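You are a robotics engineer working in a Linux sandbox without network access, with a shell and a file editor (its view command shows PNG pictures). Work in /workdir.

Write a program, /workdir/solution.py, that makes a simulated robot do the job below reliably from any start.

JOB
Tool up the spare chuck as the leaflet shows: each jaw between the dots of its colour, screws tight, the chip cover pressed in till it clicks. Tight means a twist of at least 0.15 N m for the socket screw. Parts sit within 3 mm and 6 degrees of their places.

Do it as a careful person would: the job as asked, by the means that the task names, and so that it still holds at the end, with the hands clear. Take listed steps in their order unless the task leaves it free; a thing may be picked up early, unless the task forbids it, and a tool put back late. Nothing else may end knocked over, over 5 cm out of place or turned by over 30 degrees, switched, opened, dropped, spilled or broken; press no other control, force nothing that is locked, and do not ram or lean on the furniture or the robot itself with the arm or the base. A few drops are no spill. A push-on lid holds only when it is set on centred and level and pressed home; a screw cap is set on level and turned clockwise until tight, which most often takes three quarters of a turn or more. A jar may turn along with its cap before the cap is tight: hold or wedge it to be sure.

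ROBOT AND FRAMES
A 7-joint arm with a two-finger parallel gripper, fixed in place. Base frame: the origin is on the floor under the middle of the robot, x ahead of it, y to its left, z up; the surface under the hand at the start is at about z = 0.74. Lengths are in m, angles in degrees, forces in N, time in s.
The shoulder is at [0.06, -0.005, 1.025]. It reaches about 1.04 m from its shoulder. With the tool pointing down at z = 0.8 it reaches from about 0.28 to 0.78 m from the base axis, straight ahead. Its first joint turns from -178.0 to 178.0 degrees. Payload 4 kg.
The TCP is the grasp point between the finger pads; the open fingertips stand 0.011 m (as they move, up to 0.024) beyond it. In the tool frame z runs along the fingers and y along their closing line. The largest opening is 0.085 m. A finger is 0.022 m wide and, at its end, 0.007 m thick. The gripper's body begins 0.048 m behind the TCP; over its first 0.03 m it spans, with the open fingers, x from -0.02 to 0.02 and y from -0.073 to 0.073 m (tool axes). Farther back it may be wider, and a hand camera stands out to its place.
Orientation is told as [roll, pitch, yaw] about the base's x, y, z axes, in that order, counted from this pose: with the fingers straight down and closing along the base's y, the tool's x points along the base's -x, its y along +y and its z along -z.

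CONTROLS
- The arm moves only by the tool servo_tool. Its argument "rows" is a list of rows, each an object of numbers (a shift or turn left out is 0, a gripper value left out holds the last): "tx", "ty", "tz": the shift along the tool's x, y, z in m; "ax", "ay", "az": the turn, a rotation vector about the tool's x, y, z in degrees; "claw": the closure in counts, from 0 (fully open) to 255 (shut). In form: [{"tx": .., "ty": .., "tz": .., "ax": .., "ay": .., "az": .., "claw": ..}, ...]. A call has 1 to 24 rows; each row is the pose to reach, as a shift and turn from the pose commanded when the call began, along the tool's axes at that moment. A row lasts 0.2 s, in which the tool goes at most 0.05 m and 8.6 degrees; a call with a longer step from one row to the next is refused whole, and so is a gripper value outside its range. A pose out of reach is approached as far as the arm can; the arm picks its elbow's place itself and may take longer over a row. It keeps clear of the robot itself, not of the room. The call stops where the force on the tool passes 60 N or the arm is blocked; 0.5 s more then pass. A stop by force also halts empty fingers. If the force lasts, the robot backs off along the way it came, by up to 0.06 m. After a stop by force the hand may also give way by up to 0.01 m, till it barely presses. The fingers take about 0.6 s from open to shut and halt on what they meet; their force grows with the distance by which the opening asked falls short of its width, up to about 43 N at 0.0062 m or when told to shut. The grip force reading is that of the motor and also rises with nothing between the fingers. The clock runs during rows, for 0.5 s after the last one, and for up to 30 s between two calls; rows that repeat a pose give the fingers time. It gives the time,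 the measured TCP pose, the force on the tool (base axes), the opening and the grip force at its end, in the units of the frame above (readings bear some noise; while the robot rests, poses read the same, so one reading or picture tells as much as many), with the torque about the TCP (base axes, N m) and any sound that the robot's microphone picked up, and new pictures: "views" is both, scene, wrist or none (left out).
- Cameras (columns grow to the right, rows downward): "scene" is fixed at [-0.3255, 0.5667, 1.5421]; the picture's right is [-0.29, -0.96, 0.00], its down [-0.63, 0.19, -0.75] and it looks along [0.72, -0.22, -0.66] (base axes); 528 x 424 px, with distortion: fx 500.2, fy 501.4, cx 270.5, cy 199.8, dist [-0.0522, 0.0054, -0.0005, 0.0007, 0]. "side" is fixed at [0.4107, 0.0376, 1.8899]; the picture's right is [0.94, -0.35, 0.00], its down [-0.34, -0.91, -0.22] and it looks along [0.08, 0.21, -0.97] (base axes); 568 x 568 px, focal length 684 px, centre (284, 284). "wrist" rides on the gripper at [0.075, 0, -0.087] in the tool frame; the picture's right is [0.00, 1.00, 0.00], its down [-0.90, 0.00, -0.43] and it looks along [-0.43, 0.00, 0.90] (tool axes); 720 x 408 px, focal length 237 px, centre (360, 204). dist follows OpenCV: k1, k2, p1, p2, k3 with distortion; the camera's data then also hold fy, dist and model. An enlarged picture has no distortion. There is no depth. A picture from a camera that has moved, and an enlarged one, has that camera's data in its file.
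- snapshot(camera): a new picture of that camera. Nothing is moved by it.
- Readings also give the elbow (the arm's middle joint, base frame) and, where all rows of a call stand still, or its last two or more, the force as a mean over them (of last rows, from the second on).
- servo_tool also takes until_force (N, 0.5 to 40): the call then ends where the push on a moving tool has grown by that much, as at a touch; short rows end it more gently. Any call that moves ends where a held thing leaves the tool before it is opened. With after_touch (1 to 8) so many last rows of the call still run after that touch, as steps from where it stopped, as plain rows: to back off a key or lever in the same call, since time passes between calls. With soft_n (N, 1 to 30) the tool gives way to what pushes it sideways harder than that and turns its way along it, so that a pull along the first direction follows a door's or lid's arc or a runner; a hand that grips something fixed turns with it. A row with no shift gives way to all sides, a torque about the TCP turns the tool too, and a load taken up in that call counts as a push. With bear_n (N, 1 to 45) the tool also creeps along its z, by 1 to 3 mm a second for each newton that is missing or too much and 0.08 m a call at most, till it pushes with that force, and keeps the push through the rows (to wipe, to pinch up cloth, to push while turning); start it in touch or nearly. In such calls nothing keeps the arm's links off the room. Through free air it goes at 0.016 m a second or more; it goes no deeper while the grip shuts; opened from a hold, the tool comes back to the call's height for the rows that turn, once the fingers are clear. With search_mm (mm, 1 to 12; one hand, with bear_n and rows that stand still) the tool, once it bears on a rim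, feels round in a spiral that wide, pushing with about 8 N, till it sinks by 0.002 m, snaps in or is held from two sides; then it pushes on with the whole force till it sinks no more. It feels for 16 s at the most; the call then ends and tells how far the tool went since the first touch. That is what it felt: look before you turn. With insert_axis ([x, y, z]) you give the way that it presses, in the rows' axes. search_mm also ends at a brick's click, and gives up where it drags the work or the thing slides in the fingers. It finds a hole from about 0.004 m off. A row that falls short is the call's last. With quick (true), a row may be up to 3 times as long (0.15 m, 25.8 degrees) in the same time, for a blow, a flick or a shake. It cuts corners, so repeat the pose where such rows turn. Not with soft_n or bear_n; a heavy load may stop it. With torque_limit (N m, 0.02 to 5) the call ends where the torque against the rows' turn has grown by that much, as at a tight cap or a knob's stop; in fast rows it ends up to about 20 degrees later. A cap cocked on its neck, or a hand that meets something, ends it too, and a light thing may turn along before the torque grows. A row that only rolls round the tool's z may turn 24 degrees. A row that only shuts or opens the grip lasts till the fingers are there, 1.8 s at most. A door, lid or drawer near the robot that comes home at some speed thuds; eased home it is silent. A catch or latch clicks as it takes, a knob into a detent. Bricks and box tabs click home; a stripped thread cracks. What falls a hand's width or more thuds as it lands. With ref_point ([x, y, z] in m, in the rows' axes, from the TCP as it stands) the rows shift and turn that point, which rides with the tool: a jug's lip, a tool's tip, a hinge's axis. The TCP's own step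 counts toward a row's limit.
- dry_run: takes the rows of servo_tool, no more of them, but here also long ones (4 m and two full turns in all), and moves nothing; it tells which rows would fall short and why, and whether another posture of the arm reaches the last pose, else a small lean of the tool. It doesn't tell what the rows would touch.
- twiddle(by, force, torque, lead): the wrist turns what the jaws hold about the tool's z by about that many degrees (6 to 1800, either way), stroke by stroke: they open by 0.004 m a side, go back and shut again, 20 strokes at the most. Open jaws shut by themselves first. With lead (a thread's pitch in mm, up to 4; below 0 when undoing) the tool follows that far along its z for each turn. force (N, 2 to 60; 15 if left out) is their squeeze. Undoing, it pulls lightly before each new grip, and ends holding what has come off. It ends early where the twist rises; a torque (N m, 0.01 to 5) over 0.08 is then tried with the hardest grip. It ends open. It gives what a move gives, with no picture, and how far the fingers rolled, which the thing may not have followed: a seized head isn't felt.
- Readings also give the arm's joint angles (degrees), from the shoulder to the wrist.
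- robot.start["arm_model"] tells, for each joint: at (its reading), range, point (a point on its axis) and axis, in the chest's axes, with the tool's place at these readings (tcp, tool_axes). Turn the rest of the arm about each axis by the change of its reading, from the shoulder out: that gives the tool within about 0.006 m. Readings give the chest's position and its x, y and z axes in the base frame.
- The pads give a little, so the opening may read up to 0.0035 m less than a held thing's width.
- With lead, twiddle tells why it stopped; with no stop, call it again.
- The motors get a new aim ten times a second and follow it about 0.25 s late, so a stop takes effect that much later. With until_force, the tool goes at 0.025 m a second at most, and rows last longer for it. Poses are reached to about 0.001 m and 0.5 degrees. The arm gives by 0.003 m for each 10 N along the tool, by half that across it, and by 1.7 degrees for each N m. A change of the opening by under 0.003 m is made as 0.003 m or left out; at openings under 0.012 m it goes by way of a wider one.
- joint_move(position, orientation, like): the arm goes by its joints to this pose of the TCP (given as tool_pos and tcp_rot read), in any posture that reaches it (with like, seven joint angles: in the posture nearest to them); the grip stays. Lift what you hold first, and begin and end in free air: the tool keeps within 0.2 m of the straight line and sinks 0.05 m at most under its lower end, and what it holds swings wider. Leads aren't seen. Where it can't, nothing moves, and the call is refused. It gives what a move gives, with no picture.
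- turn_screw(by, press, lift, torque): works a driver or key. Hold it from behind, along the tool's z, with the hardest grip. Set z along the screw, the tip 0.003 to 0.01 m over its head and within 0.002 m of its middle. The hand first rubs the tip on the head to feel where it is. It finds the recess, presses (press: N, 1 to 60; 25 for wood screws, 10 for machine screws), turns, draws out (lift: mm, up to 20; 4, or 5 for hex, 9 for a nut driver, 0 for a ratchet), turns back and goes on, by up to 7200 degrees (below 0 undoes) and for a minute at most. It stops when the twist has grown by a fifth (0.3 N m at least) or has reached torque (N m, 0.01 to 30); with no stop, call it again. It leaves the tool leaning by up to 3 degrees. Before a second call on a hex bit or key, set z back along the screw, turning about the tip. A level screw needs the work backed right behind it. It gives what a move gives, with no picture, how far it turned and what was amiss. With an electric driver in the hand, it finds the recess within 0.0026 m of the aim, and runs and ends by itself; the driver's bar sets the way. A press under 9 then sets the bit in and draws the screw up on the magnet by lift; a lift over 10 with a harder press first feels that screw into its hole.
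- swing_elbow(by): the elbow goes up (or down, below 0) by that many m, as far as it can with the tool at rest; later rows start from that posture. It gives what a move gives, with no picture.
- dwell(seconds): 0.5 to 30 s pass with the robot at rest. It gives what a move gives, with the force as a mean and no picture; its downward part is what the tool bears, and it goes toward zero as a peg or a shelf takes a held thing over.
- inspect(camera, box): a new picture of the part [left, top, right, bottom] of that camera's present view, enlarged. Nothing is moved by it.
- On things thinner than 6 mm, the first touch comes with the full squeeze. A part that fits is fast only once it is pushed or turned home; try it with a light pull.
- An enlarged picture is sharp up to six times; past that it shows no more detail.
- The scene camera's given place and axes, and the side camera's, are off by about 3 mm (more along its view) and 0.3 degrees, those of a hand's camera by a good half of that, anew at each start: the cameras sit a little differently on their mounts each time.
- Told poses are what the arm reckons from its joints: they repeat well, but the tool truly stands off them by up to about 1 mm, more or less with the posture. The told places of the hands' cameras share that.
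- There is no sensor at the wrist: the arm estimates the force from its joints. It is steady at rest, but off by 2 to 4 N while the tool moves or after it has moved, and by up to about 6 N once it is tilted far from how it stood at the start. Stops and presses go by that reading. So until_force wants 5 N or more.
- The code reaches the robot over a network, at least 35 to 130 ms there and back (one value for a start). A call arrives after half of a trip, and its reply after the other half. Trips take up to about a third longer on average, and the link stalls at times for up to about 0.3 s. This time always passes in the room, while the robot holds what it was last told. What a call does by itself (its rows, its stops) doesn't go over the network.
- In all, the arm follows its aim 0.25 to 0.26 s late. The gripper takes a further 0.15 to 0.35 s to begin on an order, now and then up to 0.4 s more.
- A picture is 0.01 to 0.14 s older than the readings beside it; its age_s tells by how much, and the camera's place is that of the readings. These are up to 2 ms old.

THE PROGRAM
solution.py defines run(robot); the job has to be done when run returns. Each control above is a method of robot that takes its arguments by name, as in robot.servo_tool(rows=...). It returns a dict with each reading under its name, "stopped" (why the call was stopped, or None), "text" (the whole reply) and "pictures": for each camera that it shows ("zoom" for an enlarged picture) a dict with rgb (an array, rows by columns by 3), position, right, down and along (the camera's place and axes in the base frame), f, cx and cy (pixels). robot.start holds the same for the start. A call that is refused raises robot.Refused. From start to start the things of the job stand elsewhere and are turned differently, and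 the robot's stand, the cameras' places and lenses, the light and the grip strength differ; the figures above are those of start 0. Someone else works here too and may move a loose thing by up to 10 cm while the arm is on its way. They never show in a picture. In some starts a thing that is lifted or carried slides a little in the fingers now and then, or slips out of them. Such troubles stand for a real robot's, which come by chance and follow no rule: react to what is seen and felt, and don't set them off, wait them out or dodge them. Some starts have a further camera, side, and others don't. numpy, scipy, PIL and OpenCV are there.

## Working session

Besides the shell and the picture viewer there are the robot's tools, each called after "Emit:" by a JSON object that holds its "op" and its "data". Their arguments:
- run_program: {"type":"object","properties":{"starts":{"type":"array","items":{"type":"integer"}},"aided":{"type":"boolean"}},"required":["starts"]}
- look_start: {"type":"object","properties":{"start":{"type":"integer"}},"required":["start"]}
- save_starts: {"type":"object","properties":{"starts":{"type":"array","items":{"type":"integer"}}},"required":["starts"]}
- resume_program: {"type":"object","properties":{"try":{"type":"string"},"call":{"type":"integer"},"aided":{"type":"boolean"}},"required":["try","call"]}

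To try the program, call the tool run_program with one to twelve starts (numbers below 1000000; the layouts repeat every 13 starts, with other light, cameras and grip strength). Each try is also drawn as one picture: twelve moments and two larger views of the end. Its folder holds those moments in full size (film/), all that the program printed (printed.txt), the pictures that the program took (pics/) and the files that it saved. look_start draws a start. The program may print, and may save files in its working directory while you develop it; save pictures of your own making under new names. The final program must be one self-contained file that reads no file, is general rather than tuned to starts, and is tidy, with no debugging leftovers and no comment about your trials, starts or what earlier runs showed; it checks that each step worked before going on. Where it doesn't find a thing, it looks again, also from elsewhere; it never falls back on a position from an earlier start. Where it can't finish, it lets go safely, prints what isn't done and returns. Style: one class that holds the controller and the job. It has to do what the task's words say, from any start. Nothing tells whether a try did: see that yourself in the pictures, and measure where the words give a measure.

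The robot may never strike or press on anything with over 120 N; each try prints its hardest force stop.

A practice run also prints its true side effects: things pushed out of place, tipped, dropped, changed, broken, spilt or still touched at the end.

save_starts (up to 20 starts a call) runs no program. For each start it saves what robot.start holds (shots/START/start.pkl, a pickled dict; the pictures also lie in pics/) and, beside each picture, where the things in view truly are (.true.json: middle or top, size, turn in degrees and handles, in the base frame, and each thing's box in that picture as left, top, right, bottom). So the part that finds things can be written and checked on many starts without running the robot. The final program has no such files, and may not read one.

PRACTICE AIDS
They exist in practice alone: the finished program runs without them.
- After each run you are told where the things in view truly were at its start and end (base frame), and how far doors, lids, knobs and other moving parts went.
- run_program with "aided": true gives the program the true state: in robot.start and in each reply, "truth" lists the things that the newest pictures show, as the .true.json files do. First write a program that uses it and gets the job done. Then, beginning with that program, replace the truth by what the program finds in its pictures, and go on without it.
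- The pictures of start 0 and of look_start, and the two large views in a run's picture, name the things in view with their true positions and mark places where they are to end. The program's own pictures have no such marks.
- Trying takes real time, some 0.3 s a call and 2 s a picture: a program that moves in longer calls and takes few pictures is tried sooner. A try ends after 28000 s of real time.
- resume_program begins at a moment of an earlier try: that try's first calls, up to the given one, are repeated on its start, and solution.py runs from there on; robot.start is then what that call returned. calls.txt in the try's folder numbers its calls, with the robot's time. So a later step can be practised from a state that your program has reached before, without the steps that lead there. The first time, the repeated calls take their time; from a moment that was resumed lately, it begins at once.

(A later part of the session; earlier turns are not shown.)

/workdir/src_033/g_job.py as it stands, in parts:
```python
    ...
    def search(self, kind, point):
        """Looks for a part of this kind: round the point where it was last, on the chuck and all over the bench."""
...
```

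```bash
cd /workdir; grep -n "" runs/034_start715/trace.txt | sed -n '255,330p' | cut -c1-230
```

```text
255:255 servo_tool {'rows': 23, 'quick': True} t 391.6 [0.5531 0.4087 0.8645] [  -0.1    0.1 -161.3] F [-1.1, 1.7, 0.3] Tz -0.08 op 0.0128 g 29.2   q [ 54  57  39  55 -33  77  -4]
256:256 servo_tool {'rows': 24, 'quick': True} t 399.6 [0.5536 0.4088 0.8643] [  -0.2    0.1 -161.2] F [1.2, 1.9, 0.5] Tz -0.08 op 0.0128 g 28.8   q [ 54  57  38  55 -33  77  -4]
257:257 servo_tool {'rows': 24, 'quick': True} t 407.2 [0.5533 0.4088 0.8643] [  -0.2    0.1 -161.2] F [0.4, 2.2, -0.4] Tz 0.0 op 0.0128 g 29.0   q [ 54  57  39  55 -33  77  -4]
258:258 servo_tool {'rows': 24, 'quick': True} t 415.3 [0.5532 0.4087 0.8643] [  -0.2    0.2 -161.1] F [1.1, 4.1, -1.0] Tz 0.03 op 0.0128 g 29.0   q [ 54  57  38  55 -33  76  -4]
259:259 servo_tool {'rows': 24, 'quick': True} t 423.1 [0.5531 0.4087 0.8646] [   0.     0.1 -161.3] F [-0.3, 1.6, 1.8] Tz -0.01 op 0.0128 g 29.3   q [ 54  57  38  55 -32  77  -4]
260:260 servo_tool {'rows': 24, 'quick': True} t 431.2 [0.5531 0.4087 0.8646] [  -0.2    0.1 -161. ] F [0.3, 2.3, 0.2] Tz -0.04 op 0.0128 g 29.0   q [ 54  57  38  55 -32  76  -4]
261:261 servo_tool {'rows': 24, 'quick': True} t 439.5 [0.5528 0.4085 0.8646] [  -0.3    0.  -161.1] F [-1.7, 0.2, 1.1] Tz -0.03 op 0.0128 g 29.3   q [ 54  57  38  55 -32  76  -4]
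262:262 servo_tool {'rows': 24, 'quick': True} t 447.6 [0.5528 0.4086 0.864 ] [  -0.2    0.  -161.2] F [-1.4, 1.5, 0.0] Tz 0.1 op 0.0132 g 29.3   q [ 54  57  38  55 -32  77  -4]
263:263 servo_tool {'rows': 24, 'quick': True} t 455.5 [0.5528 0.4086 0.864 ] [  -0.1    0.  -161.4] F [-2.6, -0.5, 0.1] Tz 0.04 op 0.0128 g 28.6   q [ 54  57  38  55 -32  77  -4]
264:264 servo_tool {'rows': 24, 'quick': True} t 463.5 [0.5531 0.4086 0.8644] [  -0.2    0.3 -161.3] F [1.7, 2.0, -0.8] Tz 0.02 op 0.0124 g 28.6   q [ 54  57  38  55 -32  76  -4]
265:265 servo_tool {'rows': 24, 'quick': True} t 471.4 [0.5531 0.4086 0.8652] [  -0.1    0.1 -161.1] F [-2.1, 1.7, 1.3] Tz 0.01 op 0.0112 g 28.6   q [ 54  57  38  55 -32  76  -4]
266:266 servo_tool {'rows': 24, 'quick': True} t 479.6 [0.5528 0.4086 0.865 ] [   0.    0. -161.] F [-2.4, 0.6, 2.3] Tz 0.2 op 0.0128 g 29.0   q [ 54  57  37  55 -32  77  -4]
267:267 servo_tool {'rows': 24, 'quick': True} t 487.1 [0.5522 0.4084 0.865 ] [  -0.3    0.  -161.2] F [-1.9, 0.3, 0.5] Tz 0.05 op 0.0128 g 28.9   q [ 54  57  38  55 -32  76  -4]
268:268 servo_tool {'rows': 1, 'quick': True} t 488.3 [0.5533 0.4079 0.8638] [  -0.3    0.  -161.2] F [0.1, 0.3, -0.4] Tz -0.07 op 0.0184 g 0.2  mean force: [-1.17, 0.29, 0.48] q [ 54  57  38  55 -32  76  -4]
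269:269 servo_tool {'rows': 4, 'quick': True} t 489.7 [0.5498 0.4112 0.8664] [   0.2    0.  -109. ] F [-0.2, 0.6, -1.4] Tz -0.02 op 0.0184 g 0.1   q [38 54 -4 54  3 72 29]
270:270 servo_tool {'rows': 2, 'quick': True} t 491.0 [0.5503 0.4112 0.8654] [   0.    -0.1 -116. ] F [-1.2, -1.7, 0.7] Tz 0.12 op 0.0132 g 29.1   q [39 54 -2 54  2 72 23]
271:271 servo_tool {'rows': 1, 'quick': True} t 491.8 [0.5512 0.4101 0.8653] [  -0.2    0.  -131.5] F [-2.2, -0.1, 0.7] Tz 0.01 op 0.0128 g 28.8   q [43 54  9 54 -8 72 13]
272:272 servo_tool {'rows': 1, 'quick': True} t 492.6 [0.5525 0.4097 0.8653] [  -0.3    0.2 -146. ] F [-2.5, 2.5, -0.8] Tz 0.02 op 0.0112 g 29.0   q [ 48  55  21  55 -18  73   4]
273:273 servo_tool {'rows': 1, 'quick': True} t 493.3 [0.5529 0.4086 0.8655] [  -0.3    0.2 -161.2] F [-0.3, 3.0, 0.3] Tz 0.21 op 0.0128 g 29.4   q [ 52  56  32  55 -27  75  -6]
274:274 servo_tool {'rows': 4, 'quick': True} t 494.9 [0.5504 0.4109 0.8653] [   0.2   -0.2 -108.9] F [0.4, 0.0, 0.5] Tz -0.02 op 0.0184 g 0.1   q [36 55 -9 54  8 72 27]
275:275 servo_tool {'rows': 2, 'quick': True} t 496.3 [0.5505 0.4107 0.8653] [  -0.2   -0.2 -116.1] F [-2.2, 0.4, 0.7] Tz 0.15 op 0.0132 g 29.1   q [37 55 -8 53  7 73 21]
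276:276 servo_tool {'rows': 1, 'quick': True} t 497.1 [0.5516 0.4103 0.8652] [  -0.2    0.  -131.2] F [-2.1, -0.2, 1.5] Tz -0.13 op 0.0128 g 28.9   q [41 54  4 54 -3 72 11]
277:277 servo_tool {'rows': 1, 'quick': True} t 497.8 [0.5521 0.4098 0.8653] [  -0.1   -0.1 -146.1] F [-2.9, 0.3, 0.2] Tz 0.22 op 0.0112 g 29.1   q [ 45  54  14  54 -12  73   1]
278:278 servo_tool {'rows': 1, 'quick': True} t 498.6 [0.5532 0.4089 0.8655] [  -0.1    0.1 -161.1] F [0.4, 2.0, 1.1] Tz 0.15 op 0.0128 g 28.9   q [ 50  55  26  54 -22  74  -9]
279:279 servo_tool {'rows': 4, 'quick': True} t 500.4 [0.5508 0.4117 0.8659] [   0.1    0.  -109. ] F [0.3, 0.6, 0.2] Tz 0.0 op 0.0196 g 0.1   q [ 34  55 -16  53  13  73  24]
280:280 servo_tool {'rows': 2, 'quick': True} t 501.7 [0.5504 0.411  0.8652] [  -0.2   -0.1 -116. ] F [-1.5, -0.4, -0.8] Tz 0.13 op 0.0132 g 28.7   q [ 34  55 -14  53  12  73  18]
281:281 servo_tool {'rows': 1, 'quick': True} t 502.6 [0.5513 0.4103 0.8652] [  -0.1   -0.1 -131.3] F [-3.1, 0.0, -1.3] Tz 0.04 op 0.0128 g 28.7   q [38 54 -3 54  2 72  8]
282:282 servo_tool {'rows': 1, 'quick': True} t 503.4 [0.5521 0.4096 0.8651] [  -0.3    0.1 -146.3] F [-2.3, 1.5, -1.2] Tz 0.02 op 0.0112 g 28.9   q [43 54  9 54 -8 72 -2]
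283:283 servo_tool {'rows': 1, 'quick': True} t 504.1 [0.553  0.4086 0.8654] [  -0.3    0.3 -160.9] F [-1.0, 3.1, 0.1] Tz 0.09 op 0.0128 g 28.7   q [ 47  54  20  55 -17  73 -12]
284:284 servo_tool {'rows': 4, 'quick': True} t 505.9 [0.5504 0.411  0.8658] [  -0.2    0.2 -109.1] F [0.1, 0.3, 0.1] Tz 0.04 op 0.0196 g 0.0   q [ 32  56 -21  53  18  73  22]
285:285 servo_tool {'rows': 2, 'quick': True} t 507.2 [0.5506 0.4109 0.8655] [   0.     0.2 -116.2] F [-0.9, -0.1, -1.3] Tz 0.13 op 0.0132 g 28.8   q [ 32  56 -20  54  17  73  15]
286:286 servo_tool {'rows': 1, 'quick': True} t 508.0 [0.5513 0.4101 0.8657] [  -0.2   -0.1 -131.4] F [-1.8, 0.4, -0.8] Tz -0.01 op 0.0128 g 28.9   q [36 55 -8 53  7 73  5]
287:287 servo_tool {'rows': 1, 'quick': True} t 508.8 [0.5522 0.4098 0.8656] [  -0.2    0.  -146. ] F [-2.8, 1.7, 0.3] Tz -0.02 op 0.0116 g 28.6   q [40 54  2 54 -2 72 -4]
288:288 servo_tool {'rows': 1, 'quick': True} t 509.5 [0.5527 0.4087 0.8656] [  -0.1    0.2 -161. ] F [0.2, 3.6, 0.5] Tz 0.23 op 0.0128 g 29.1   q [ 45  54  14  54 -12  72 -14]
289:289 servo_tool {'rows': 4, 'quick': True} t 511.5 [0.5511 0.4105 0.8655] [  -0.1   -0.1 -109.2] F [-0.2, -0.2, -0.3] Tz 0.18 op 0.0196 g 0.1   q [ 30  57 -27  53  23  75  19]
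290:290 servo_tool {'rows': 2, 'quick': True} t 512.8 [0.5506 0.4106 0.8654] [  -0.4   -0.2 -116. ] F [-2.2, -1.0, -0.4] Tz 0.18 op 0.0132 g 29.1   q [ 30  57 -26  52  22  75  13]
291:291 servo_tool {'rows': 1, 'quick': True} t 513.6 [0.5514 0.4106 0.8652] [  -0.2    0.  -131.3] F [-2.6, 0.1, 0.0] Tz -0.07 op 0.0128 g 28.8   q [ 34  55 -15  53  12  73   3]
292:292 servo_tool {'rows': 1, 'quick': True} t 514.3 [0.5524 0.4097 0.8653] [   0.    -0.3 -146.2] F [-3.1, 0.6, -0.7] Tz 0.06 op 0.0116 g 28.7   q [38 55 -4 53  3 73 -7]
293:293 servo_tool {'rows': 1, 'quick': True} t 515.1 [0.553  0.4085 0.8654] [  -0.4    0.  -161. ] F [-2.7, 0.0, 0.6] Tz 0.24 op 0.0128 g 28.7   q [ 42  54   8  54  -7  72 -17]
294:294 servo_tool {'rows': 4, 'quick': True} t 516.9 [0.5504 0.4107 0.8661] [   0.2    0.  -109.2] F [1.6, -0.9, -0.9] Tz -0.01 op 0.0196 g 0.0   q [ 28  58 -33  53  28  75  16]
295:295 servo_tool {'rows': 2, 'quick': True} t 518.5 [0.5505 0.4108 0.8655] [  -0.1   -0.2 -116.2] F [-2.9, -0.8, -0.7] Tz 0.1 op 0.0132 g 28.7   q [ 28  58 -31  53  27  76  10]
296:296 servo_tool {'rows': 1, 'quick': True} t 519.2 [0.5514 0.4101 0.8655] [  -0.3   -0.1 -131.2] F [-1.2, 0.4, 0.2] Tz -0.04 op 0.0128 g 28.8   q [ 32  56 -21  53  18  74   0]
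297:297 servo_tool {'rows': 1, 'quick': True} t 520.0 [0.5521 0.4097 0.8653] [  -0.1    0.1 -146. ] F [-1.2, 1.6, -0.5] Tz 0.0 op 0.0116 g 28.8   q [ 36  55 -10  54   8  72 -10]
298:298 servo_tool {'rows': 1, 'quick': True} t 520.8 [0.553  0.4087 0.8654] [  -0.1    0.  -161. ] F [-1.2, 2.6, -0.1] Tz 0.05 op 0.0128 g 28.9   q [ 40  54   2  54  -2  72 -20]
299:299 servo_tool {'rows': 1, 'quick': True} t 522.4 [0.5533 0.4079 0.8654] [  -0.1    0.  -161. ] F [-0.3, 0.2, -0.5] Tz -0.06 op 0.0196 g 0.0  mean force: [-0.57, 0.81, -0.37] q [ 40  54   2  54  -2  72 -20]
300:300 servo_tool {'rows': 4, 'quick': True} t 524.0 [0.5512 0.4107 0.8658] [  -0.2   -0.2 -109.1] F [-0.7, 0.1, -2.6] Tz 0.01 op 0.0196 g 0.1   q [ 26  60 -38  52  33  77  15]
301:301 servo_tool {'rows': 2, 'quick': True} t 525.7 [0.5505 0.4112 0.8654] [  -0.1   -0.2 -116. ] F [-1.7, 0.2, -1.2] Tz 0.13 op 0.0132 g 28.5   q [ 27  59 -37  52  32  77   8]
302:302 servo_tool {'rows': 1, 'quick': True} t 526.5 [0.5515 0.4105 0.8656] [  -0.2    0.  -131.2] F [-2.1, 1.3, -0.5] Tz -0.07 op 0.0128 g 28.8   q [ 30  57 -26  53  22  74  -2]
303:303 servo_tool {'rows': 1, 'quick': True} t 527.2 [0.5522 0.4099 0.8654] [  -0.2   -0.3 -146.2] F [-3.2, 0.0, -0.1] Tz 0.07 op 0.0116 g 29.0   q [ 34  56 -16  53  13  73 -13]
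304:304 servo_tool {'rows': 1, 'quick': True} t 528.0 [0.5529 0.4086 0.8655] [  -0.4    0.  -161. ] F [-2.1, 2.2, 1.1] Tz 0.05 op 0.0128 g 28.7   q [ 38  54  -5  54   4  72 -22]
305:305 servo_tool {'rows': 4, 'quick': True} t 529.8 [0.5506 0.4104 0.8654] [  -0.2   -0.1 -109.1] F [0.0, 0.3, -0.1] Tz 0.17 op 0.0196 g 0.1   q [ 24  61 -44  52  38  79  12]
306:306 servo_tool {'rows': 2, 'quick': True} t 531.1 [0.5503 0.4107 0.8654] [  -0.2   -0.1 -115.9] F [-0.9, 2.1, 1.4] Tz 0.07 op 0.0132 g 28.7   q [ 25  60 -42  52  37  78   6]
307:307 servo_tool {'rows': 1, 'quick': True} t 531.9 [0.5515 0.4105 0.8653] [   0.     0.1 -131.2] F [0.2, 0.1, -0.1] Tz -0.07 op 0.0128 g 28.6   q [ 28  58 -32  53  28  75  -5]
308:308 servo_tool {'rows': 1, 'quick': True} t 532.6 [0.5523 0.4096 0.8653] [  -0.1   -0.1 -146.4] F [-1.3, 0.7, -0.5] Tz -0.04 op 0.0116 g 28.5   q [ 32  56 -21  53  18  74 -16]
309:309 servo_tool {'rows': 1, 'quick': True} t 533.4 [0.5527 0.4085 0.8651] [  -0.3    0.2 -161. ] F [-2.4, 2.2, -0.7] Tz 0.15 op 0.0124 g 29.0   q [ 35  54 -11  54   9  72 -25]
310:310 servo_tool {'rows': 4, 'quick': True} t 535.2 [0.5505 0.4107 0.8652] [   0.    -0.1 -109.1] F [0.1, 0.0, -0.8] Tz 0.13 op 0.0196 g 0.1   q [ 23  62 -50  52  44  80  10]
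311:311 servo_tool {'rows': 2, 'quick': True} t 536.5 [0.5504 0.4109 0.8654] [  -0.2   -0.2 -115.9] F [-3.1, 1.0, -0.2] Tz -0.03 op 0.0132 g 28.5   q [ 23  62 -49  52  42  80   4]
312:312 servo_tool {'rows': 1, 'quick': True} t 537.3 [0.5517 0.4108 0.8655] [  -0.3    0.  -131.5] F [-2.0, 0.1, -0.2] Tz 0.0 op 0.0128 g 28.6   q [ 26  59 -38  52  33  77  -8]
313:313 servo_tool {'rows': 1, 'quick': True} t 538.1 [0.5523 0.4096 0.8652] [  -0.1   -0.1 -146.1] F [0.1, 2.1, 0.6] Tz 0.02 op 0.0116 g 28.1   q [ 29  57 -28  53  24  75 -18]
314:314 servo_tool {'rows': 1, 'quick': True} t 538.8 [0.5527 0.4084 0.8651] [  -0.1   -0.1 -161. ] F [-2.2, 2.7, -0.9] Tz 0.18 op 0.0124 g 28.9   q [ 33  56 -16  53  14  73 -28]
315:315 servo_tool {'rows': 4, 'quick': True} t 540.5 [0.551  0.4111 0.8657] [  -0.1    0.  -109. ] F [-0.6, 0.0, -0.2] Tz 0.12 op 0.0196 g 0.0   q [ 22  64 -56  52  48  82   8]
316:316 servo_tool {'rows': 2, 'quick': True} t 541.8 [0.5506 0.4114 0.8655] [   0.     0.  -116.3] F [-1.8, 0.1, -0.7] Tz 0.13 op 0.0132 g 28.9   q [ 22  64 -54  52  47  82   1]
317:317 servo_tool {'rows': 1, 'quick': True} t 542.6 [0.5515 0.4104 0.8653] [  -0.2    0.  -131.4] F [-3.1, 1.2, -0.1] Tz 0.02 op 0.0128 g 28.6   q [ 24  61 -44  52  38  78 -10]
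318:318 servo_tool {'rows': 1, 'quick': True} t 543.4 [0.5522 0.4097 0.8653] [  -0.2    0.  -146.3] F [-1.6, -0.8, 0.9] Tz -0.01 op 0.0116 g 29.1   q [ 27  58 -34  53  29  76 -21]
319:319 servo_tool {'rows': 1, 'quick': True} t 544.3 [0.5528 0.4087 0.8652] [  -0.1    0.  -161. ] F [-1.0, 2.1, -0.1] Tz 0.17 op 0.0124 g 29.2   q [ 31  56 -23  53  20  74 -31]
320:320 servo_tool {'rows': 4, 'quick': True} t 546.2 [0.5507 0.4109 0.8657] [  -0.1    0.1 -109.2] F [0.0, 0.7, 1.4] Tz -0.01 op 0.0196 g 0.0   q [ 20  66 -61  52  54  84   6]
321:321 servo_tool {'rows': 2, 'quick': True} t 547.6 [0.5506 0.4108 0.8654] [  -0.4    0.  -115.9] F [-1.8, 1.4, 1.5] Tz 0.11 op 0.0132 g 29.0   q [ 21  66 -60  52  52  84   0]
322:322 servo_tool {'rows': 1, 'quick': True} t 548.4 [0.5516 0.4105 0.8655] [  -0.2    0.1 -131.5] F [-0.7, -0.1, 0.4] Tz 0.0 op 0.0128 g 28.6   q [ 23  62 -50  52  43  80 -12]
323:323 servo_tool {'rows': 1, 'quick': True} t 549.1 [0.5522 0.4095 0.8654] [   0.1    0.  -146.4] F [-3.8, -0.8, 0.1] Tz 0.14 op 0.0116 g 28.3   q [ 26  60 -40  53  34  77 -23]
324:324 servo_tool {'rows': 1, 'quick': True} t 549.9 [0.5531 0.4086 0.8655] [  -0.2    0.  -160.9] F [-0.6, 2.8, 0.6] Tz 0.12 op 0.0124 g 28.7   q [ 29  57 -29  53  25  75 -33]
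325:325 servo_tool {'rows': 4, 'quick': True} t 551.9 [0.551  0.4109 0.8658] [  -0.2    0.1 -109.3] F [-0.1, -0.7, 0.2] Tz 0.02 op 0.0196 g 0.0   q [ 20  68 -67  52  58  86   5]
326:326 servo_tool {'rows': 2, 'quick': True} t 553.3 [0.5505 0.411  0.8651] [  -0.1    0.1 -116.2] F [-1.0, 0.3, 0.8] Tz 0.11 op 0.0132 g 28.6   q [ 20  67 -65  52  57  86  -2]
327:327 servo_tool {'rows': 1, 'quick': True} t 554.3 [0.5516 0.4106 0.8653] [  -0.1    0.1 -131.3] F [-0.5, 2.1, -0.5] Tz -0.03 op 0.0128 g 29.5   q [ 21  64 -56  52  49  82 -14]
328:328 servo_tool {'rows': 1, 'quick': True} t 555.1 [0.5519 0.4096 0.8651] [   0.1   -0.2 -146.3] F [-0.1, 2.1, -1.1] Tz 0.06 op 0.0116 g 29.1   q [ 24  61 -46  52  40  79 -25]
329:329 servo_tool {'rows': 1, 'quick': True} t 555.8 [0.553  0.4086 0.8654] [  -0.2    0.1 -160.9] F [-1.5, 2.5, -0.1] Tz 0.19 op 0.0124 g 28.9   q [ 27  58 -35  53  30  76 -36]
330:330 servo_tool {'rows': 1, 'quick': True} t 557.3 [0.5535 0.4082 0.8658] [  -0.2    0.1 -161.4] F [1.0, -0.6, 0.5] Tz -0.1 op 0.0196 g 0.1  mean force: [-0.03, 0.0, -0.24] q [ 27  58 -35  53  30  76 -36]
```

```bash
cd /workdir; timeout 550 python3 tt.py 020 026 025 027 021
```

```text
Traceback (most recent call last):
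  File "/workdir/tt.py", line 7, in <module>
    V=[(e['n'],e['truth'],e['state']['steps']) for e in records(d+'/views.pkl')]
                                                        ~~~~~~~^^^^^^^^^^^^^^^^
  File "/workdir/build.py", line 4, in records
    with open(path,'rb') as f:
         ~~~~^^^^^^^^^^^
FileNotFoundError: [Errno 2] No such file or directory: '/workdir/runs/021_start203/views.pkl'
```

```bash
cd /workdir; for r in 008 009 010 011 012 022 023 024 025; do echo "== $r"; ls runs/${r}_*; cat runs/${r}_*/printed.txt | tail -25 | cut -c1-220; done
```

```text
== 008
calls.txt
film
film.png
out.txt
pics
printed.txt
solution.py
== 009
calls.txt
film
film.png
out.txt
pics
printed.txt
solution.py
== 010
calls.txt
film
film.png
log.pkl
out.txt
pics
printed.txt
solution.py
== 011
calls.txt
film
film.png
log.pkl
out.txt
pics
printed.txt
solution.py
== 012
calls.txt
film
film.png
out.txt
ov
pics
printed.txt
solution.py
states.pkl
trace.txt
views.pkl
ecent call last):
  File "solution.py", line 1329, in run
    exec(DEV.get("code", "job.work()"), dict(globals(), job=job))
    ~~~~^^^^^^^^^^^^^^^^^^^^^^^^^^^^^^^^^^^^^^^^^^^^^^^^^^^^^^^^^
  File "<string>", line 1, in <module>
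  File "solution.py", line 1167, in work
    part = self.attempt(f"{step} ({colour})", self.fit_part, kind, station @ KINDS[kind].seat)
  File "solution.py", line 1305, in outer
    r = inner(self, *a, **k)
  File "solution.py", line 1290, in attempt
    return super().attempt(name, *a, **k)
           ~~~~~~~~~~~~~~~^^^^^^^^^^^^^^^
  File "solution.py", line 1158, in attempt
    raise RuntimeError(f"{name}: {reason}")
RuntimeError: jaw key (yellow): it was not found
== 022
calls.txt
film
film.png
out.txt
pics
printed.txt
solution.py
trace.txt
Traceback (most recent call last):
  File "solution.py", line 1664, in run
    exec(DEV.get("code", "job.work()"), dict(globals(), job=job))
    ~~~~^^^^^^^^^^^^^^^^^^^^^^^^^^^^^^^^^^^^^^^^^^^^^^^^^^^^^^^^^
  File "<string>", line 16, in <module>
  File "solution.py", line 1311, in work_head
    raise RuntimeError("turning was stopped: " + stopped)
RuntimeError: turning was stopped: stopped in row 1: the held thing left the tool; the commanded pose is now the measured one
== 023
calls.txt
film
film.png
out.txt
pics
printed.txt
solution.py
trace.txt
END 481 801.2
== 024
calls.txt
film
film.png
log.pkl
out.txt
pics
printed.txt
solution.py
trace.txt
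END 501 627.8
== 025
calls.txt
film
film.png
out.txt
pics
printed.txt
solution.py
trace.txt
views.pkl
^^^^^^^^^^^^^^^^^^^^^^^^^^^^^^^^^^^^
  File "solution.py", line 1558, in picture
    pickle.dump(dict(n=view.n, pic=small, tool=self.tool, opening=self.reply["opening"], mount=self.mount, truth=self.robot.truth,
    ~~~~~~~~~~~^^^^^^^^^^^^^^^^^^^^^^^^^^^^^^^^^^^^^^^^^^^^^^^^^^^^^^^^^^^^^^^^^^^^^^^^^^^^^^^^^^^^^^^^^^^^^^^^^^^^^^^^^^^^^^^^^^^
                     who=[fr.name for fr in traceback.extract_stack() if fr.name != "outer"][-6:-1], state=self.state()), f)
                     ^^^^^^^^^^^^^^^^^^^^^^^^^^^^^^^^^^^^^^^^^^^^^^^^^^^^^^^^^^^^^^^^^^^^^^^^^^^^^^^^^^^^^^^^^^^^^^^^^^^^^^^
_pickle.PicklingError: Can't pickle <function more at 0x7f48174e39c0>: import of module '<run_path>' failed
```

```bash
cd /workdir; timeout 550 python3 tt.py 020 026; tail -40 runs/024_start211/out.txt | cut -c1-200; for r in 008 009 010 011; do echo == $r; tail -22 runs/${r}_start0/out.txt | cut -c1-260; done
```

```text
25 026_start305 ['127 (0.8360>0.8290)', '122 (0.8360>0.8290)', '115 (0.8360>0.8290)']
25 020_start201 ['117 (0.8360>0.8290)', '116 (0.8360>0.8290)', '117 (0.8360>0.8290)']
25 020_start207 ['115 (0.8360>0.8290)', '119 (0.8360>0.8290)', '120 (0.8360>0.8290)']
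26 020_start211 ['118 (0.8360>0.8290)', '118 (0.8360>0.8290)', '118 (0.8360>0.8290)']
27 026_start309 ['123 (0.8360>0.8290)', '118 (0.8360>0.8290)', '118 (0.8360>0.8290)']
27 026_start311 ['114 (0.8360>0.8290)', '120 (0.8360>0.8290)', '127 (0.8360>0.8290)']
28 026_start307 ['121 (0.8360>0.8290)', '117 (0.8360>0.8290)', '122 (0.8360>0.8290)']
28 026_start300 ['127 (0.8360>0.8290)', '125 (0.8360>0.8290)', '119 (0.8360>0.8290)']
31 020_start204 ['118 (0.8360>0.8290)', '119 (0.8360>0.8290)', '120 (0.8360>0.8290)']
31 020_start206 ['115 (0.8360>0.8290)', '118 (0.8360>0.8290)', '119 (0.8360>0.8290)']
31 026_start301 ['120 (0.8360>0.8290)', '121 (0.8360>0.8290)', '117 (0.8360>0.8290)']
32 026_start302 ['118 (0.8360>0.8290)', '118 (0.8360>0.8290)', '119 (0.8360>0.8290)']
32 026_start303 ['125 (0.8360>0.8290)', '119 (0.8360>0.8290)', '131 (0.8360>0.8290)']
32 026_start310 ['120 (0.8360>0.8290)', '119 (0.8360>0.8290)', '123 (0.8360>0.8290)']
33 020_start200 ['120 (0.8360>0.8290)', '119 (0.8360>0.8290)', '121 (0.8360>0.8290)']
33 026_start308 ['119 (0.8360>0.8290)', '119 (0.8360>0.8290)', '119 (0.8360>0.8290)']
35 020_start203 ['134 (0.8360>0.8290)', '128 (0.8360>0.8290)']
35 026_start306 ['123 (0.8360>0.8290)', '122 (0.8360>0.8290)', '123 (0.8360>0.8290)']
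35 020_start208 ['116 (0.8360>0.8290)', '129 (0.8360>0.8290)', '121 (0.8360>0.8290)']
35 020_start210 ['120 (0.8360>0.8290)', '119 (0.8360>0.8290)', '122 (0.8360>0.8290)']
40 020_start205 ['125 (0.8360>0.8290)', '126 (0.8360>0.8290)', '104 (0.8360>0.8290)']
42 020_start209 ['124 (0.8360>0.8290)', '123 (0.8360>0.8290)', '123 (0.8360>0.8290)']
42 026_start304 ['121 (0.8360>0.8290)', '129 (0.8360>0.8290)', '127 (0.8360>0.8290)']
43 020_start202 ['118 (0.8360>0.8290)', '127 (0.8360>0.8290)', '127 (0.8360>0.8290)']
 212  382.9  TEST run 179.0
 234  396.8  TEST -7 -11 -13 -15 -9 -16 -10 -6 -4 4 -3 6 -1 -9 | 16 16 16 16 16 16 16 16 16 16 16 20 20 23 | [-143.0, -162.0, -168.0, -174.0, 180.0, 179.0]
 236  402.4  TEST after 178.0
 258  416.6  TEST -7 1 -5 -8 -2 0 -1 6 0 5 11 8 0 7 | 16 16 16 16 16 16 16 16 16 16 16 20 20 23 | [-143.0, -162.0, -169.0, -175.0, 180.0, 179.0]
 260  422.1  TEST after 178.0
 282  436.3  TEST -3 2 4 6 3 0 10 8 13 12 5 12 10 10 | 16 16 16 16 16 16 12 16 16 16 16 20 20 23 | [-142.0, -161.0, -168.0, -174.0, 180.0, 179.0]
 284  442.4  TEST after 178.0
 306  456.4  TEST -3 -7 -9 -19 -15 -22 -17 -6 0 3 9 14 17 12 | 16 16 16 16 16 16 16 16 16 16 16 20 20 23 | [-143.0, -162.0, -168.0, -175.0, 180.0, 179.0]
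 308  462.5  TEST after 178.0
 330  476.6  TEST 3 5 2 0 0 -5 -10 -7 1 -1 0 13 4 4 | 16 16 16 16 16 16 16 16 16 16 16 20 20 23 | [-143.0, -162.0, -169.0, -175.0, 180.0, 179.0]
 332  482.5  TEST after 178.0
 354  496.6  TEST -13 -10 -8 -6 -6 -5 -2 2 5 19 16 19 21 16 | 16 16 16 16 16 16 16 12 16 16 16 20 20 23 | [-143.0, -162.0, -168.0, -175.0, 180.0, 179.0]
 356  503.1  TEST after 178.0
 378  517.4  TEST -12 -11 -5 -14 -3 -10 -6 -5 -3 -2 0 9 1 3 | 16 16 16 16 16 16 12 12 16 16 16 20 20 23 | [-142.0, -162.0, -168.0, -175.0, -180.0, 179.0]
 380  524.3  TEST after 178.0
 402  539.4  TEST -11 -8 -8 -4 -3 1 -3 -2 8 14 18 27 15 16 | 16 16 16 16 16 16 16 12 16 16 16 20 20 23 | [-143.0, -162.0, -168.0, -175.0, 180.0, 179.0]
 404  545.3  TEST after 178.0
 426  559.7  TEST -7 -3 1 0 -4 -9 -4 -4 -4 5 9 14 17 20 | 16 16 16 16 16 16 12 16 16 16 16 20 23 23 | [-143.0, -162.0, -168.0, -174.0, -180.0, 179.0]
 428  565.6  TEST after 178.0
 450  579.8  TEST -15 -10 -12 -19 -14 -17 -12 -4 6 6 5 14 9 5 | 16 16 16 16 16 16 16 16 16 16 16 20 20 23 | [-143.0, -162.0, -169.0, -175.0, 180.0, 179.0]
 452  585.7  TEST after 178.0
 474  599.9  TEST -9 -4 -10 -8 -14 0 6 1 1 0 -2 5 -1 4 | 16 16 16 16 16 16 12 16 16 16 16 20 23 23 | [-143.0, -162.0, -168.0, -174.0, -180.0, 179.0]
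 476  605.6  TEST after 178.0
 498  620.1  TEST -8 -3 -6 -8 -13 -7 -7 1 1 3 5 14 13 14 | 16 16 16 16 16 16 16 16 16 16 16 20 20 23 | [-143.0, -162.0, -168.0, -175.0, 180.0, 179.0]
 500  626.0  TEST after 178.0
END 501 627.8
== 008
turn 0 t 105.8 [0.5556, 0.4088, 0.869] [0.0, -0.1, -170.0] F [0.1, -1.4, 5.9] T [0.18, 0.14, 0.08] o 0.0133 42.4 None
   | ["joints allow a turn about the tool's z of: [170.0, -220.0]"]
[([0.549, 0.407, 0.836], -83.0, 0, {})]
row 2 steps farther than a row can; nothing moved
   back t 110.8 [0.55, 0.4149, 0.866] [0.3, -0.1, -100.1] F [2.4, 1.2, 0.7] T [0.12, 0.06, 0.11] o 0.0129 42.8 None
turn 1 t 114.0 [0.5558, 0.4092, 0.8659] [-0.2, 0.1, -169.9] F [4.6, -0.3, -7.7] T [0.15, 0.36, 0.11] o 0.0129 43.0 None
   | ["joints allow a turn about the tool's z of: [160.0, -230.0]"]
[([0.549, 0.407, 0.836], -152.0, 0, {})]
   back t 118.4 [0.5499, 0.4141, 0.8724] [0.0, -0.2, -99.9] F [4.1, 0.2, 0.4] T [0.09, 0.13, 0.0] o 0.0129 43.1 None
turn 2 t 119.5 [0.5513, 0.4138, 0.8727] [-0.1, -0.2, -112.2] F [0.1, 0.7, 0.6] T [-0.13, 0.05, 0.12] o 0.0129 42.8 stopped in row 3: the torque grew by the amount asked; the commanded pose is now the measured one
   | ["joints allow a turn about the tool's z of: [200.0, -170.0]", 'stopped in row 3: the torque grew by the amount asked; the commanded pose is now the measured one']
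[([0.549, 0.407, 0.836], -164.0, 0, {})]
== 009
[([0.54, 0.398, 0.838], 45.0, 0), ([0.549, 0.407, 0.83], 40.0, 0)]
   back t 232.0 [0.55, 0.4152, 0.8638] [0.0, -0.1, -100.1] F [0.1, 0.4, 0.4] T [0.01, -0.07, 0.32] o 0.0129 42.3 None
25 233.8 0.8652 -170.2 [1.2, -2.9, 0.6] 0.08 0.0112  
[([0.54, 0.398, 0.838], 45.0, 0), ([0.549, 0.407, 0.83], -20.0, 0)]
26 239.4 0.8653 -170.4 [2.4, 0.5, 4.0] 0.01 0.0112  
[([0.54, 0.398, 0.838], 45.0, 0), ([0.549, 0.407, 0.83], -80.0, 0)]
27 244.2 0.8649 -170.1 [-0.6, 0.2, 0.2] -0.09 0.0112  
[([0.54, 0.398, 0.838], 45.0, 0), ([0.549, 0.407, 0.829], -140.0, 0)]
28 249.6 0.8658 -171.0 [13.7, 2.9, 1.0] 0.11 0.0  
[([0.54, 0.398, 0.838], 45.0, 0), ([0.549, 0.407, 0.829], -170.0, 0)]
29 255.0 0.8658 -171.1 [15.9, 8.7, -0.5] 0.07 0.0  
[([0.54, 0.398, 0.838], 45.0, 0), ([0.549, 0.407, 0.829], -171.0, 0)]
30 260.4 0.8658 -171.1 [16.5, 6.3, 0.4] 0.18 0.0  
[([0.54, 0.398, 0.838], 45.0, 0), ([0.549, 0.407, 0.829], -171.0, 0)]
31 266.0 0.8655 -171.3 [16.5, 5.1, 1.5] 0.18 0.0  
[([0.54, 0.398, 0.838], 45.0, 0), ([0.549, 0.407, 0.829], -171.0, 0)]
32 271.5 0.866 -170.9 [14.8, 6.7, -0.2] -0.11 0.0  
[([0.54, 0.398, 0.838], 45.0, 0), ([0.549, 0.407, 0.829], -171.0, 0)]
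   back t 275.2 [0.5499, 0.4154, 0.8647] [-0.1, -0.1, -99.9] F [-1.4, 0.0, 0.7] T [0.06, 0.13, 0.18] o 0.0129 42.7 None
33 276.9 0.8654 -171.1 [14.9, 6.8, 0.3] 0.21 0.0  
[([0.54, 0.398, 0.838], 45.0, 0), ([0.549, 0.407, 0.829], -171.0, 0)]
[([0.54, 0.398, 0.838], 45.0, 0), ([0.549, 0.407, 0.829], -171.0, 0)]
== 010
    [0.03, 0.35, -0.08] [1.9, 1.0, 0.4]
a0 t 332.2 [0.5488, 0.4079, 0.8636] [0.1, 0.1, -135.2] F [1.1, 1.2, -0.1] T [-0.07, 0.13, -0.01] o 0.0119 42.9 None
    [-0.03, 0.16, -0.01] [1.1, 1.0, -0.3]
a3 t 334.4 [0.5488, 0.4078, 0.8637] [0.0, 0.1, -138.1] F [1.0, 0.3, -1.8] T [0.14, 0.04, 0.1] o 0.0115 42.9 None
    [0.14, 0.0, 0.13] [1.0, 0.2, -1.5]
a6 t 336.6 [0.5487, 0.4076, 0.8647] [0.0, 0.1, -140.9] F [1.3, 0.8, 0.9] T [-0.16, 0.07, 0.04] o 0.0112 42.6 None
    [-0.14, 0.0, 0.04] [1.4, 0.9, 1.5]
a9 t 338.8 [0.5487, 0.4076, 0.865] [0.1, 0.2, -143.8] F [1.8, -0.3, 2.8] T [0.12, 0.32, 0.3] o 0.0115 43.2 None
    [0.16, 0.24, 0.25] [1.7, -0.2, 2.4]
a12 t 341.1 [0.5486, 0.4076, 0.8651] [0.1, 0.2, -146.4] F [1.0, -0.2, 2.7] T [0.15, -0.05, 0.25] o 0.0119 42.3 None
    [0.18, -0.02, 0.24] [1.0, -0.6, 2.8]
a15 t 343.3 [0.5486, 0.4076, 0.8651] [0.1, 0.2, -149.7] F [1.2, -1.5, 5.2] T [0.11, -0.16, 0.39] o 0.0119 42.7 None
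    [0.03, -0.18, 0.29] [0.9, -1.2, 4.7]
[([0.539, 0.398, 0.838], 45.0, 0), ([0.549, 0.407, 0.829], -172.0, 0)]
open t 345.9 [0.5488, 0.408, 0.8637] [0.1, 0.2, -149.8] F [1.1, -1.3, 0.1] T [0.04, 0.04, 0.19] o 0.0178 0.0 None
    [0.02, 0.05, 0.18] [1.1, -1.2, 0.0]
    [0.04, 0.05, 0.19] [1.1, -1.3, 0.1]
    [0.06, 0.04, 0.17] [1.2, -1.4, 0.0]
[([0.539, 0.398, 0.838], 45.0, 0), ([0.549, 0.407, 0.829], -172.0, 0)]
back t 350.7 [0.5489, 0.4085, 0.8631] [0.2, 0.2, -122.9] F [1.9, 0.7, 0.1] T [-0.04, 0.02, 0.08] o 0.0178 0.0 None
[([0.539, 0.398, 0.838], 45.0, 0), ([0.549, 0.407, 0.829], -172.0, 0)]
[{'name': 't-handle hex key', 'centre': [0.698, 0.268, 0.803], 'size': [0.076, 0.018, 0.114], 'yaw': -26.0, 'tilt': 0, 'foot_top_z': [0.746, 0.86]}, {'name': 'hex key holder', 'centre': [0.698, 0.268, 0.76], 'size': [0.09, 0.08, 0.04], 'yaw': -26.0, 'tilt': 0,
== 011
   | ['mean force: [1.08, 1.86, 1.2]', 'fingers rolled: 25.0', 'strokes: 1']
[([0.54, 0.398, 0.838], 45.0, 0), ([0.549, 0.407, 0.829], -173.0, 0)]
[([0.54, 0.398, 0.838], 45.0, 0), ([0.549, 0.407, 0.829], -173.0, 0)]
at key t 335.9 [0.6984, 0.2684, 0.8622] [0.2, 0.1, -25.7] F [2.1, 0.8, 2.1] T [-0.06, 0.35, 0.04] o 0.0395 0.1 None
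grip t 337.0 [0.6981, 0.2676, 0.8601] [0.1, 0.0, -25.8] F [2.0, 0.4, -0.4] T [0.12, 0.24, 0.09] o 0.0178 42.8 None
up t 339.2 [0.6972, 0.267, 0.9715] [0.3, -0.2, -25.7] F [0.4, -1.0, -0.5] T [0.15, 0.23, 0.07] o 0.0178 42.9 None
[{'name': 't-handle hex key', 'centre': [0.697, 0.268, 0.914], 'size': [0.076, 0.018, 0.114], 'yaw': -26.0, 'tilt': 1, 'foot_top_z': [0.857, 0.971]}]
[-0.0002  0.001  -0.0575]
over t 343.5 [0.5483, 0.4081, 0.9656] [-0.2, -0.1, -60.0] F [2.2, 0.5, 0.3] T [0.11, 0.15, 0.08] o 0.0178 42.8 None
[([0.54, 0.398, 0.838], 45.0, 0), ([0.549, 0.407, 0.829], -173.0, 0)]
ts0.15 t 406.5 [0.5473, 0.4126, 0.9603] [-0.1, -1.3, -139.2] F [0.5, 0.2, -0.1] T [-0.04, 0.08, 0.12] o 0.0178 42.8 the bit has found no recess
   | ['mean force: [1.14, 0.1, 3.68]', 'turned: 0.0', 'stopped: the bit has found no recess']
[([0.54, 0.398, 0.838], 45.0, 0), ([0.549, 0.407, 0.829], -173.0, 0)]
ts0.3 t 421.9 [0.5484, 0.4083, 0.9553] [0.3, -0.8, -121.5] F [0.6, 0.2, 1.2] T [0.02, 0.08, 0.17] o 0.0178 41.9 the twist has grown
   | ['turned: 5.0', 'stopped: the twist has grown']
[([0.54, 0.398, 0.838], 45.0, 0), ([0.549, 0.407, 0.829], -139.0, 0)]
ts0.6 t 487.0 [0.5485, 0.4131, 0.9603] [-0.3, -1.5, -132.0] F [1.3, 0.2, 1.5] T [-0.04, 0.11, 0.01] o 0.0178 43.1 the bit has found no recess
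   | ['mean force: [1.28, 0.32, 3.59]', 'turned: 0.0', 'stopped: the bit has found no recess']
[([0.54, 0.398, 0.838], 45.0, 0), ([0.549, 0.407, 0.829], -143.0, 0)]
ts1.5 t 552.5 [0.5478, 0.413, 0.9604] [0.0, -1.3, -150.4] F [2.0, 0.9, -0.3] T [-0.02, 0.39, 0.05] o 0.0178 42.3 the bit has found no recess
   | ['mean force: [1.5, 0.42, 3.7]', 'turned: 0.0', 'stopped: the bit has found no recess']
[([0.54, 0.398, 0.838], 45.0, 0), ([0.549, 0.407, 0.829], -144.0, 0)]
```

```bash
cd /workdir; cat > tw3.py <<'EOF'
import sys,glob,re,numpy as np
rows=[]
for d in sorted(sum((glob.glob(f'/workdir/runs/{a}*') for a in sys.argv[1:]),[])):
    T={int(l.split()[0]):l for l in open(d+'/trace.txt')}
    f=lambda n,k: float(re.search(' '+k+r' ([-\d.]+)',T[n]).group(1))
    G={}; name=None
    for l in open(d+'/out.txt'):
        if '> tighten' in l: name=l.split('(')[1][:3]
        if '< twist' in l:
            n=int(l.split()[0]); G.setdefault(name,[]).append((n,float(l.split()[4])))
    for name,R in G.items():
        try:
            S=[range(n-29+5*k,n-24+5*k) for n,_ in R for k in range(6)]
            n0=R[0][0]-30
            free=[f(m,'Tz') for m in range(n0-13,n0-2)]
            assert all("'rows': 2" in T[m] for m in range(n0-13,n0))
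        except Exception as e: continue
        tz=np.array([[f(m,'Tz') for m in s] for s in S])
        rows.append((f(R[0][0],'g'),np.mean(free),tz[:,0].mean(),np.std(free),tz[:,0].std(),*tz[:,1:].mean(0)))
        print(d[-3:],name,'g%.0f free %.3f idle %.3f sd %.2f %.2f'%rows[-1][:5],np.round(rows[-1][5:],2),len(S))
r=np.array(rows); print(r.mean(0).round(3), 'free-idle',(r[:,1]-r[:,2]).mean(),(r[:,1]-r[:,2]).std(),len(r))
EOF
python3 tw3.py 034 028 026 | tail -75; tail -30 runs/023_start211/out.txt | cut -c1-220
```

```text
400 red g31 free -0.111 idle -0.118 sd 0.09 0.07 [-0.11 -0.17  0.14  0.06] 6
400 yel g32 free -0.064 idle -0.120 sd 0.08 0.03 [-0.06 -0.23 -0.18  0.14] 6
400 blu g32 free -0.090 idle -0.049 sd 0.06 0.11 [-0.13 -0.09  0.09 -0.03] 12
401 red g34 free -0.076 idle -0.036 sd 0.11 0.06 [-0.05 -0.15  0.17  0.06] 12
401 yel g34 free -0.056 idle -0.108 sd 0.14 0.04 [-0.2   0.18 -0.03 -0.05] 6
401 blu g34 free -0.107 idle -0.059 sd 0.10 0.09 [ 0.1   0.01 -0.17 -0.01] 18
402 red g44 free 0.065 idle 0.058 sd 0.05 0.07 [ 0.33  0.14 -0.02  0.28] 6
402 yel g44 free 0.065 idle 0.065 sd 0.04 0.02 [0.31 0.26 0.16 0.01] 6
402 blu g44 free 0.035 idle 0.057 sd 0.05 0.05 [ 0.38  0.22  0.06 -0.08] 6
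403 red g27 free -0.077 idle -0.062 sd 0.08 0.07 [ 0.05 -0.08 -0.1  -0.08] 18
403 yel g26 free -0.084 idle -0.018 sd 0.11 0.09 [ 0.08  0.01 -0.06 -0.08] 36
404 red g30 free -0.004 idle 0.030 sd 0.08 0.09 [ 0.05 -0.18  0.24  0.08] 6
404 yel g30 free -0.042 idle 0.019 sd 0.10 0.09 [ 0.18  0.09 -0.02 -0.09] 12
404 blu g30 free -0.001 idle 0.016 sd 0.07 0.10 [ 0.02  0.17  0.05 -0.03] 18
405 red g37 free -0.101 idle -0.073 sd 0.07 0.07 [ 0.27 -0.01 -0.05 -0.14] 6
405 blu g37 free -0.088 idle -0.077 sd 0.06 0.09 [-0.18  0.16  0.06 -0.01] 6
405 yel g37 free -0.137 idle -0.148 sd 0.07 0.08 [ 0.14  0.08 -0.16  0.03] 6
406 red g32 free 0.048 idle 0.038 sd 0.07 0.06 [ 0.08 -0.07  0.19  0.19] 12
406 yel g33 free 0.079 idle 0.062 sd 0.05 0.06 [-0.03  0.2   0.09 -0.01] 18
406 blu g33 free 0.004 idle -0.007 sd 0.03 0.07 [-0.02  0.03  0.25  0.09] 6
407 red g33 free 0.065 idle 0.020 sd 0.04 0.05 [ 0.03 -0.07  0.25  0.18] 6
407 yel g33 free 0.063 idle 0.030 sd 0.04 0.02 [ 0.12  0.1  -0.09  0.24] 6
407 blu g33 free 0.118 idle 0.102 sd 0.08 0.06 [0.3  0.15 0.04 0.02] 12
408 red g28 free -0.051 idle -0.063 sd 0.08 0.07 [ 0.09 -0.02 -0.12 -0.03] 18
408 yel g26 free -0.115 idle -0.051 sd 0.03 0.08 [ 0.09 -0.03 -0.13  0.05] 24
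408 blu g27 free -0.086 idle -0.071 sd 0.07 0.09 [ 0.01  0.06 -0.06 -0.11] 36
409 red g44 free -0.042 idle -0.037 sd 0.07 0.06 [ 0.13 -0.04  0.08  0.3 ] 6
409 yel g45 free -0.025 idle -0.000 sd 0.05 0.03 [ 0.32  0.2   0.06 -0.16] 6
409 blu g44 free -0.014 idle -0.038 sd 0.06 0.06 [-0.13  0.27  0.17  0.01] 6
410 red g30 free 0.003 idle 0.015 sd 0.07 0.06 [ 0.04 -0.07  0.06  0.1 ] 36
410 yel g30 free 0.006 idle -0.006 sd 0.08 0.07 [ 0.09 -0.01 -0.1   0.18] 12
410 blu g30 free -0.047 idle 0.017 sd 0.08 0.06 [-0.   -0.09  0.16  0.04] 24
710 red g40 free -0.059 idle -0.117 sd 0.07 0.12 [ 0.17 -0.02 -0.17  0.19] 6
710 yel g40 free -0.042 idle -0.037 sd 0.05 0.07 [ 0.28  0.17 -0.01 -0.13] 6
710 blu g40 free -0.144 idle -0.075 sd 0.05 0.06 [ 0.03 -0.18  0.13  0.05] 6
711 red g31 free 0.137 idle 0.106 sd 0.06 0.06 [0.26 0.2  0.06 0.35] 12
711 yel g31 free 0.106 idle 0.138 sd 0.05 0.05 [0.3  0.14 0.03 0.32] 12
711 blu g31 free 0.051 idle 0.047 sd 0.04 0.04 [0.04 0.34 0.2  0.1 ] 6
712 red g35 free 0.073 idle 0.055 sd 0.05 0.04 [ 0.21  0.09 -0.03  0.27] 6
712 yel g34 free 0.081 idle 0.077 sd 0.06 0.06 [-0.01  0.29  0.2   0.07] 6
712 blu g35 free 0.058 idle 0.062 sd 0.06 0.05 [-0.04  0.34  0.19  0.09] 6
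713 red g40 free 0.030 idle 0.008 sd 0.08 0.05 [0.32 0.25 0.18 0.04] 6
713 yel g40 free 0.085 idle 0.048 sd 0.07 0.07 [ 0.36  0.26  0.11 -0.01] 6
713 blu g40 free 0.055 idle 0.048 sd 0.06 0.07 [0.2  0.06 0.16 0.33] 6
715 red g29 free -0.004 idle 0.046 sd 0.05 0.06 [ 0.12 -0.01 -0.04  0.16] 36
715 yel g29 free 0.039 idle 0.037 sd 0.06 0.07 [0.2  0.05 0.01 0.13] 24
715 blu g28 free 0.006 idle 0.013 sd 0.05 0.06 [ 0.22  0.09  0.02 -0.06] 6
716 red g31 free 0.136 idle 0.101 sd 0.08 0.06 [0.01 0.3  0.2  0.08] 12
716 yel g31 free 0.125 idle 0.083 sd 0.05 0.08 [0.28 0.19 0.13 0.05] 6
716 blu g31 free 0.118 idle 0.130 sd 0.08 0.08 [0.18 0.06 0.27 0.29] 12
717 red g41 free 0.022 idle 0.048 sd 0.07 0.04 [ 0.38  0.2   0.04 -0.03] 6
717 blu g40 free 0.060 idle 0.077 sd 0.05 0.04 [-0.08  0.34  0.28  0.08] 6
718 red g39 free -0.031 idle -0.065 sd 0.06 0.07 [ 0.04 -0.13 -0.01  0.12] 24
718 yel g39 free -0.057 idle -0.074 sd 0.06 0.04 [-0.01 -0.2  -0.02  0.11] 12
718 blu g38 free -0.107 idle -0.056 sd 0.03 0.05 [ 0.07  0.11 -0.07 -0.16] 12
719 red g24 free 0.022 idle 0.043 sd 0.07 0.10 [ 0.01 -0.08  0.09  0.08] 24
719 yel g24 free -0.001 idle -0.004 sd 0.08 0.06 [ 0.15  0.02 -0.06 -0.04] 18
719 blu g24 free 0.003 idle 0.029 sd 0.07 0.08 [ 0.14  0.04 -0.    0.02] 30
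720 red g29 free 0.095 idle 0.022 sd 0.08 0.08 [ 0.23  0.22  0.13 -0.  ] 6
720 yel g29 free 0.076 idle 0.048 sd 0.08 0.04 [0.02 0.14 0.26 0.17] 6
720 blu g29 free 0.034 idle 0.113 sd 0.08 0.08 [0.21 0.03 0.09 0.25] 24
721 red g41 free 0.080 idle 0.077 sd 0.04 0.04 [ 0.28  0.1  -0.04  0.1 ] 6
721 yel g41 free 0.039 idle 0.067 sd 0.07 0.04 [ 0.35  0.17  0.05 -0.08] 6
721 blu g41 free 0.071 idle 0.095 sd 0.06 0.06 [ 0.15 -0.06  0.32  0.24] 6
[3.3988e+01 5.0000e-03 9.0000e-03 6.6000e-02 6.4000e-02 1.1500e-01
 7.0000e-02 5.9000e-02 6.8000e-02] free-idle -0.004485558712121213 0.03385144945203418 64
 214  307.1  TEST 7 0.2 - - - - - - - [(-69.0, 0.835)] -64.3
 231  343.8  TEST 7 0.25 - - - - -20 - - [(-68.0, 0.834)] -78.8
 248  371.3  TEST 3 0.2 -18 - - - - - - [(-62.0, 0.832)] -31.9
 265  398.6  TEST 3 0.25 - - - - - - - [(-71.0, 0.831)] -6.1
 267  406.0  TEST run [(109.0, 0.83)]
 269  413.8  TEST run [(-71.0, 0.83)]
 271  421.7  TEST run [(179.0, 0.829)]
 273  429.9  TEST run [(179.0, 0.829)]
 273  429.9  TEST dz 0
 286  454.6  TEST 7 0.2 - - - -22 - [(177.0, 0.829)] -63.9
 299  479.4  TEST 7 0.25 - - - - - [(175.0, 0.829)] -75.2
 312  506.2  TEST 7 0.3 - - - - - [(174.0, 0.829)] -86.3
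 325  532.2  TEST 7 0.4 - - - -25 - [(172.0, 0.829)] -92.8
 338  554.1  TEST 3 0.2 -26 - - - -24 [(172.0, 0.829)] -27.3
 351  574.5  TEST 3 0.25 - - - - - [(171.0, 0.829)] -0.6
 364  594.4  TEST 3 0.3 - - - - - [(171.0, 0.829)] 13.2
 377  614.0  TEST 3 0.4 - - - - - [(171.0, 0.829)] 19.3
 377  614.0  TEST dz 0.0015
 390  639.2  TEST 7 0.2 -25 - - - - [(170.0, 0.829)] -66.4
 403  664.9  TEST 7 0.25 - - - - - [(170.0, 0.829)] -76.4
 416  690.3  TEST 7 0.3 - - - - - [(169.0, 0.829)] -88.6
 429  714.8  TEST 7 0.4 - - - - - [(169.0, 0.829)] -91.7
 442  738.4  TEST 3 0.2 - - - - - [(169.0, 0.829)] -32.9
 455  758.4  TEST 3 0.25 - - - - - [(169.0, 0.829)] -6.9
 468  780.7  TEST 3 0.3 - - - - - [(168.0, 0.829)] 7.0
 481  801.2  TEST 3 0.4 - - - - - [(168.0, 0.829)] 18.5
END 481 801.2
```

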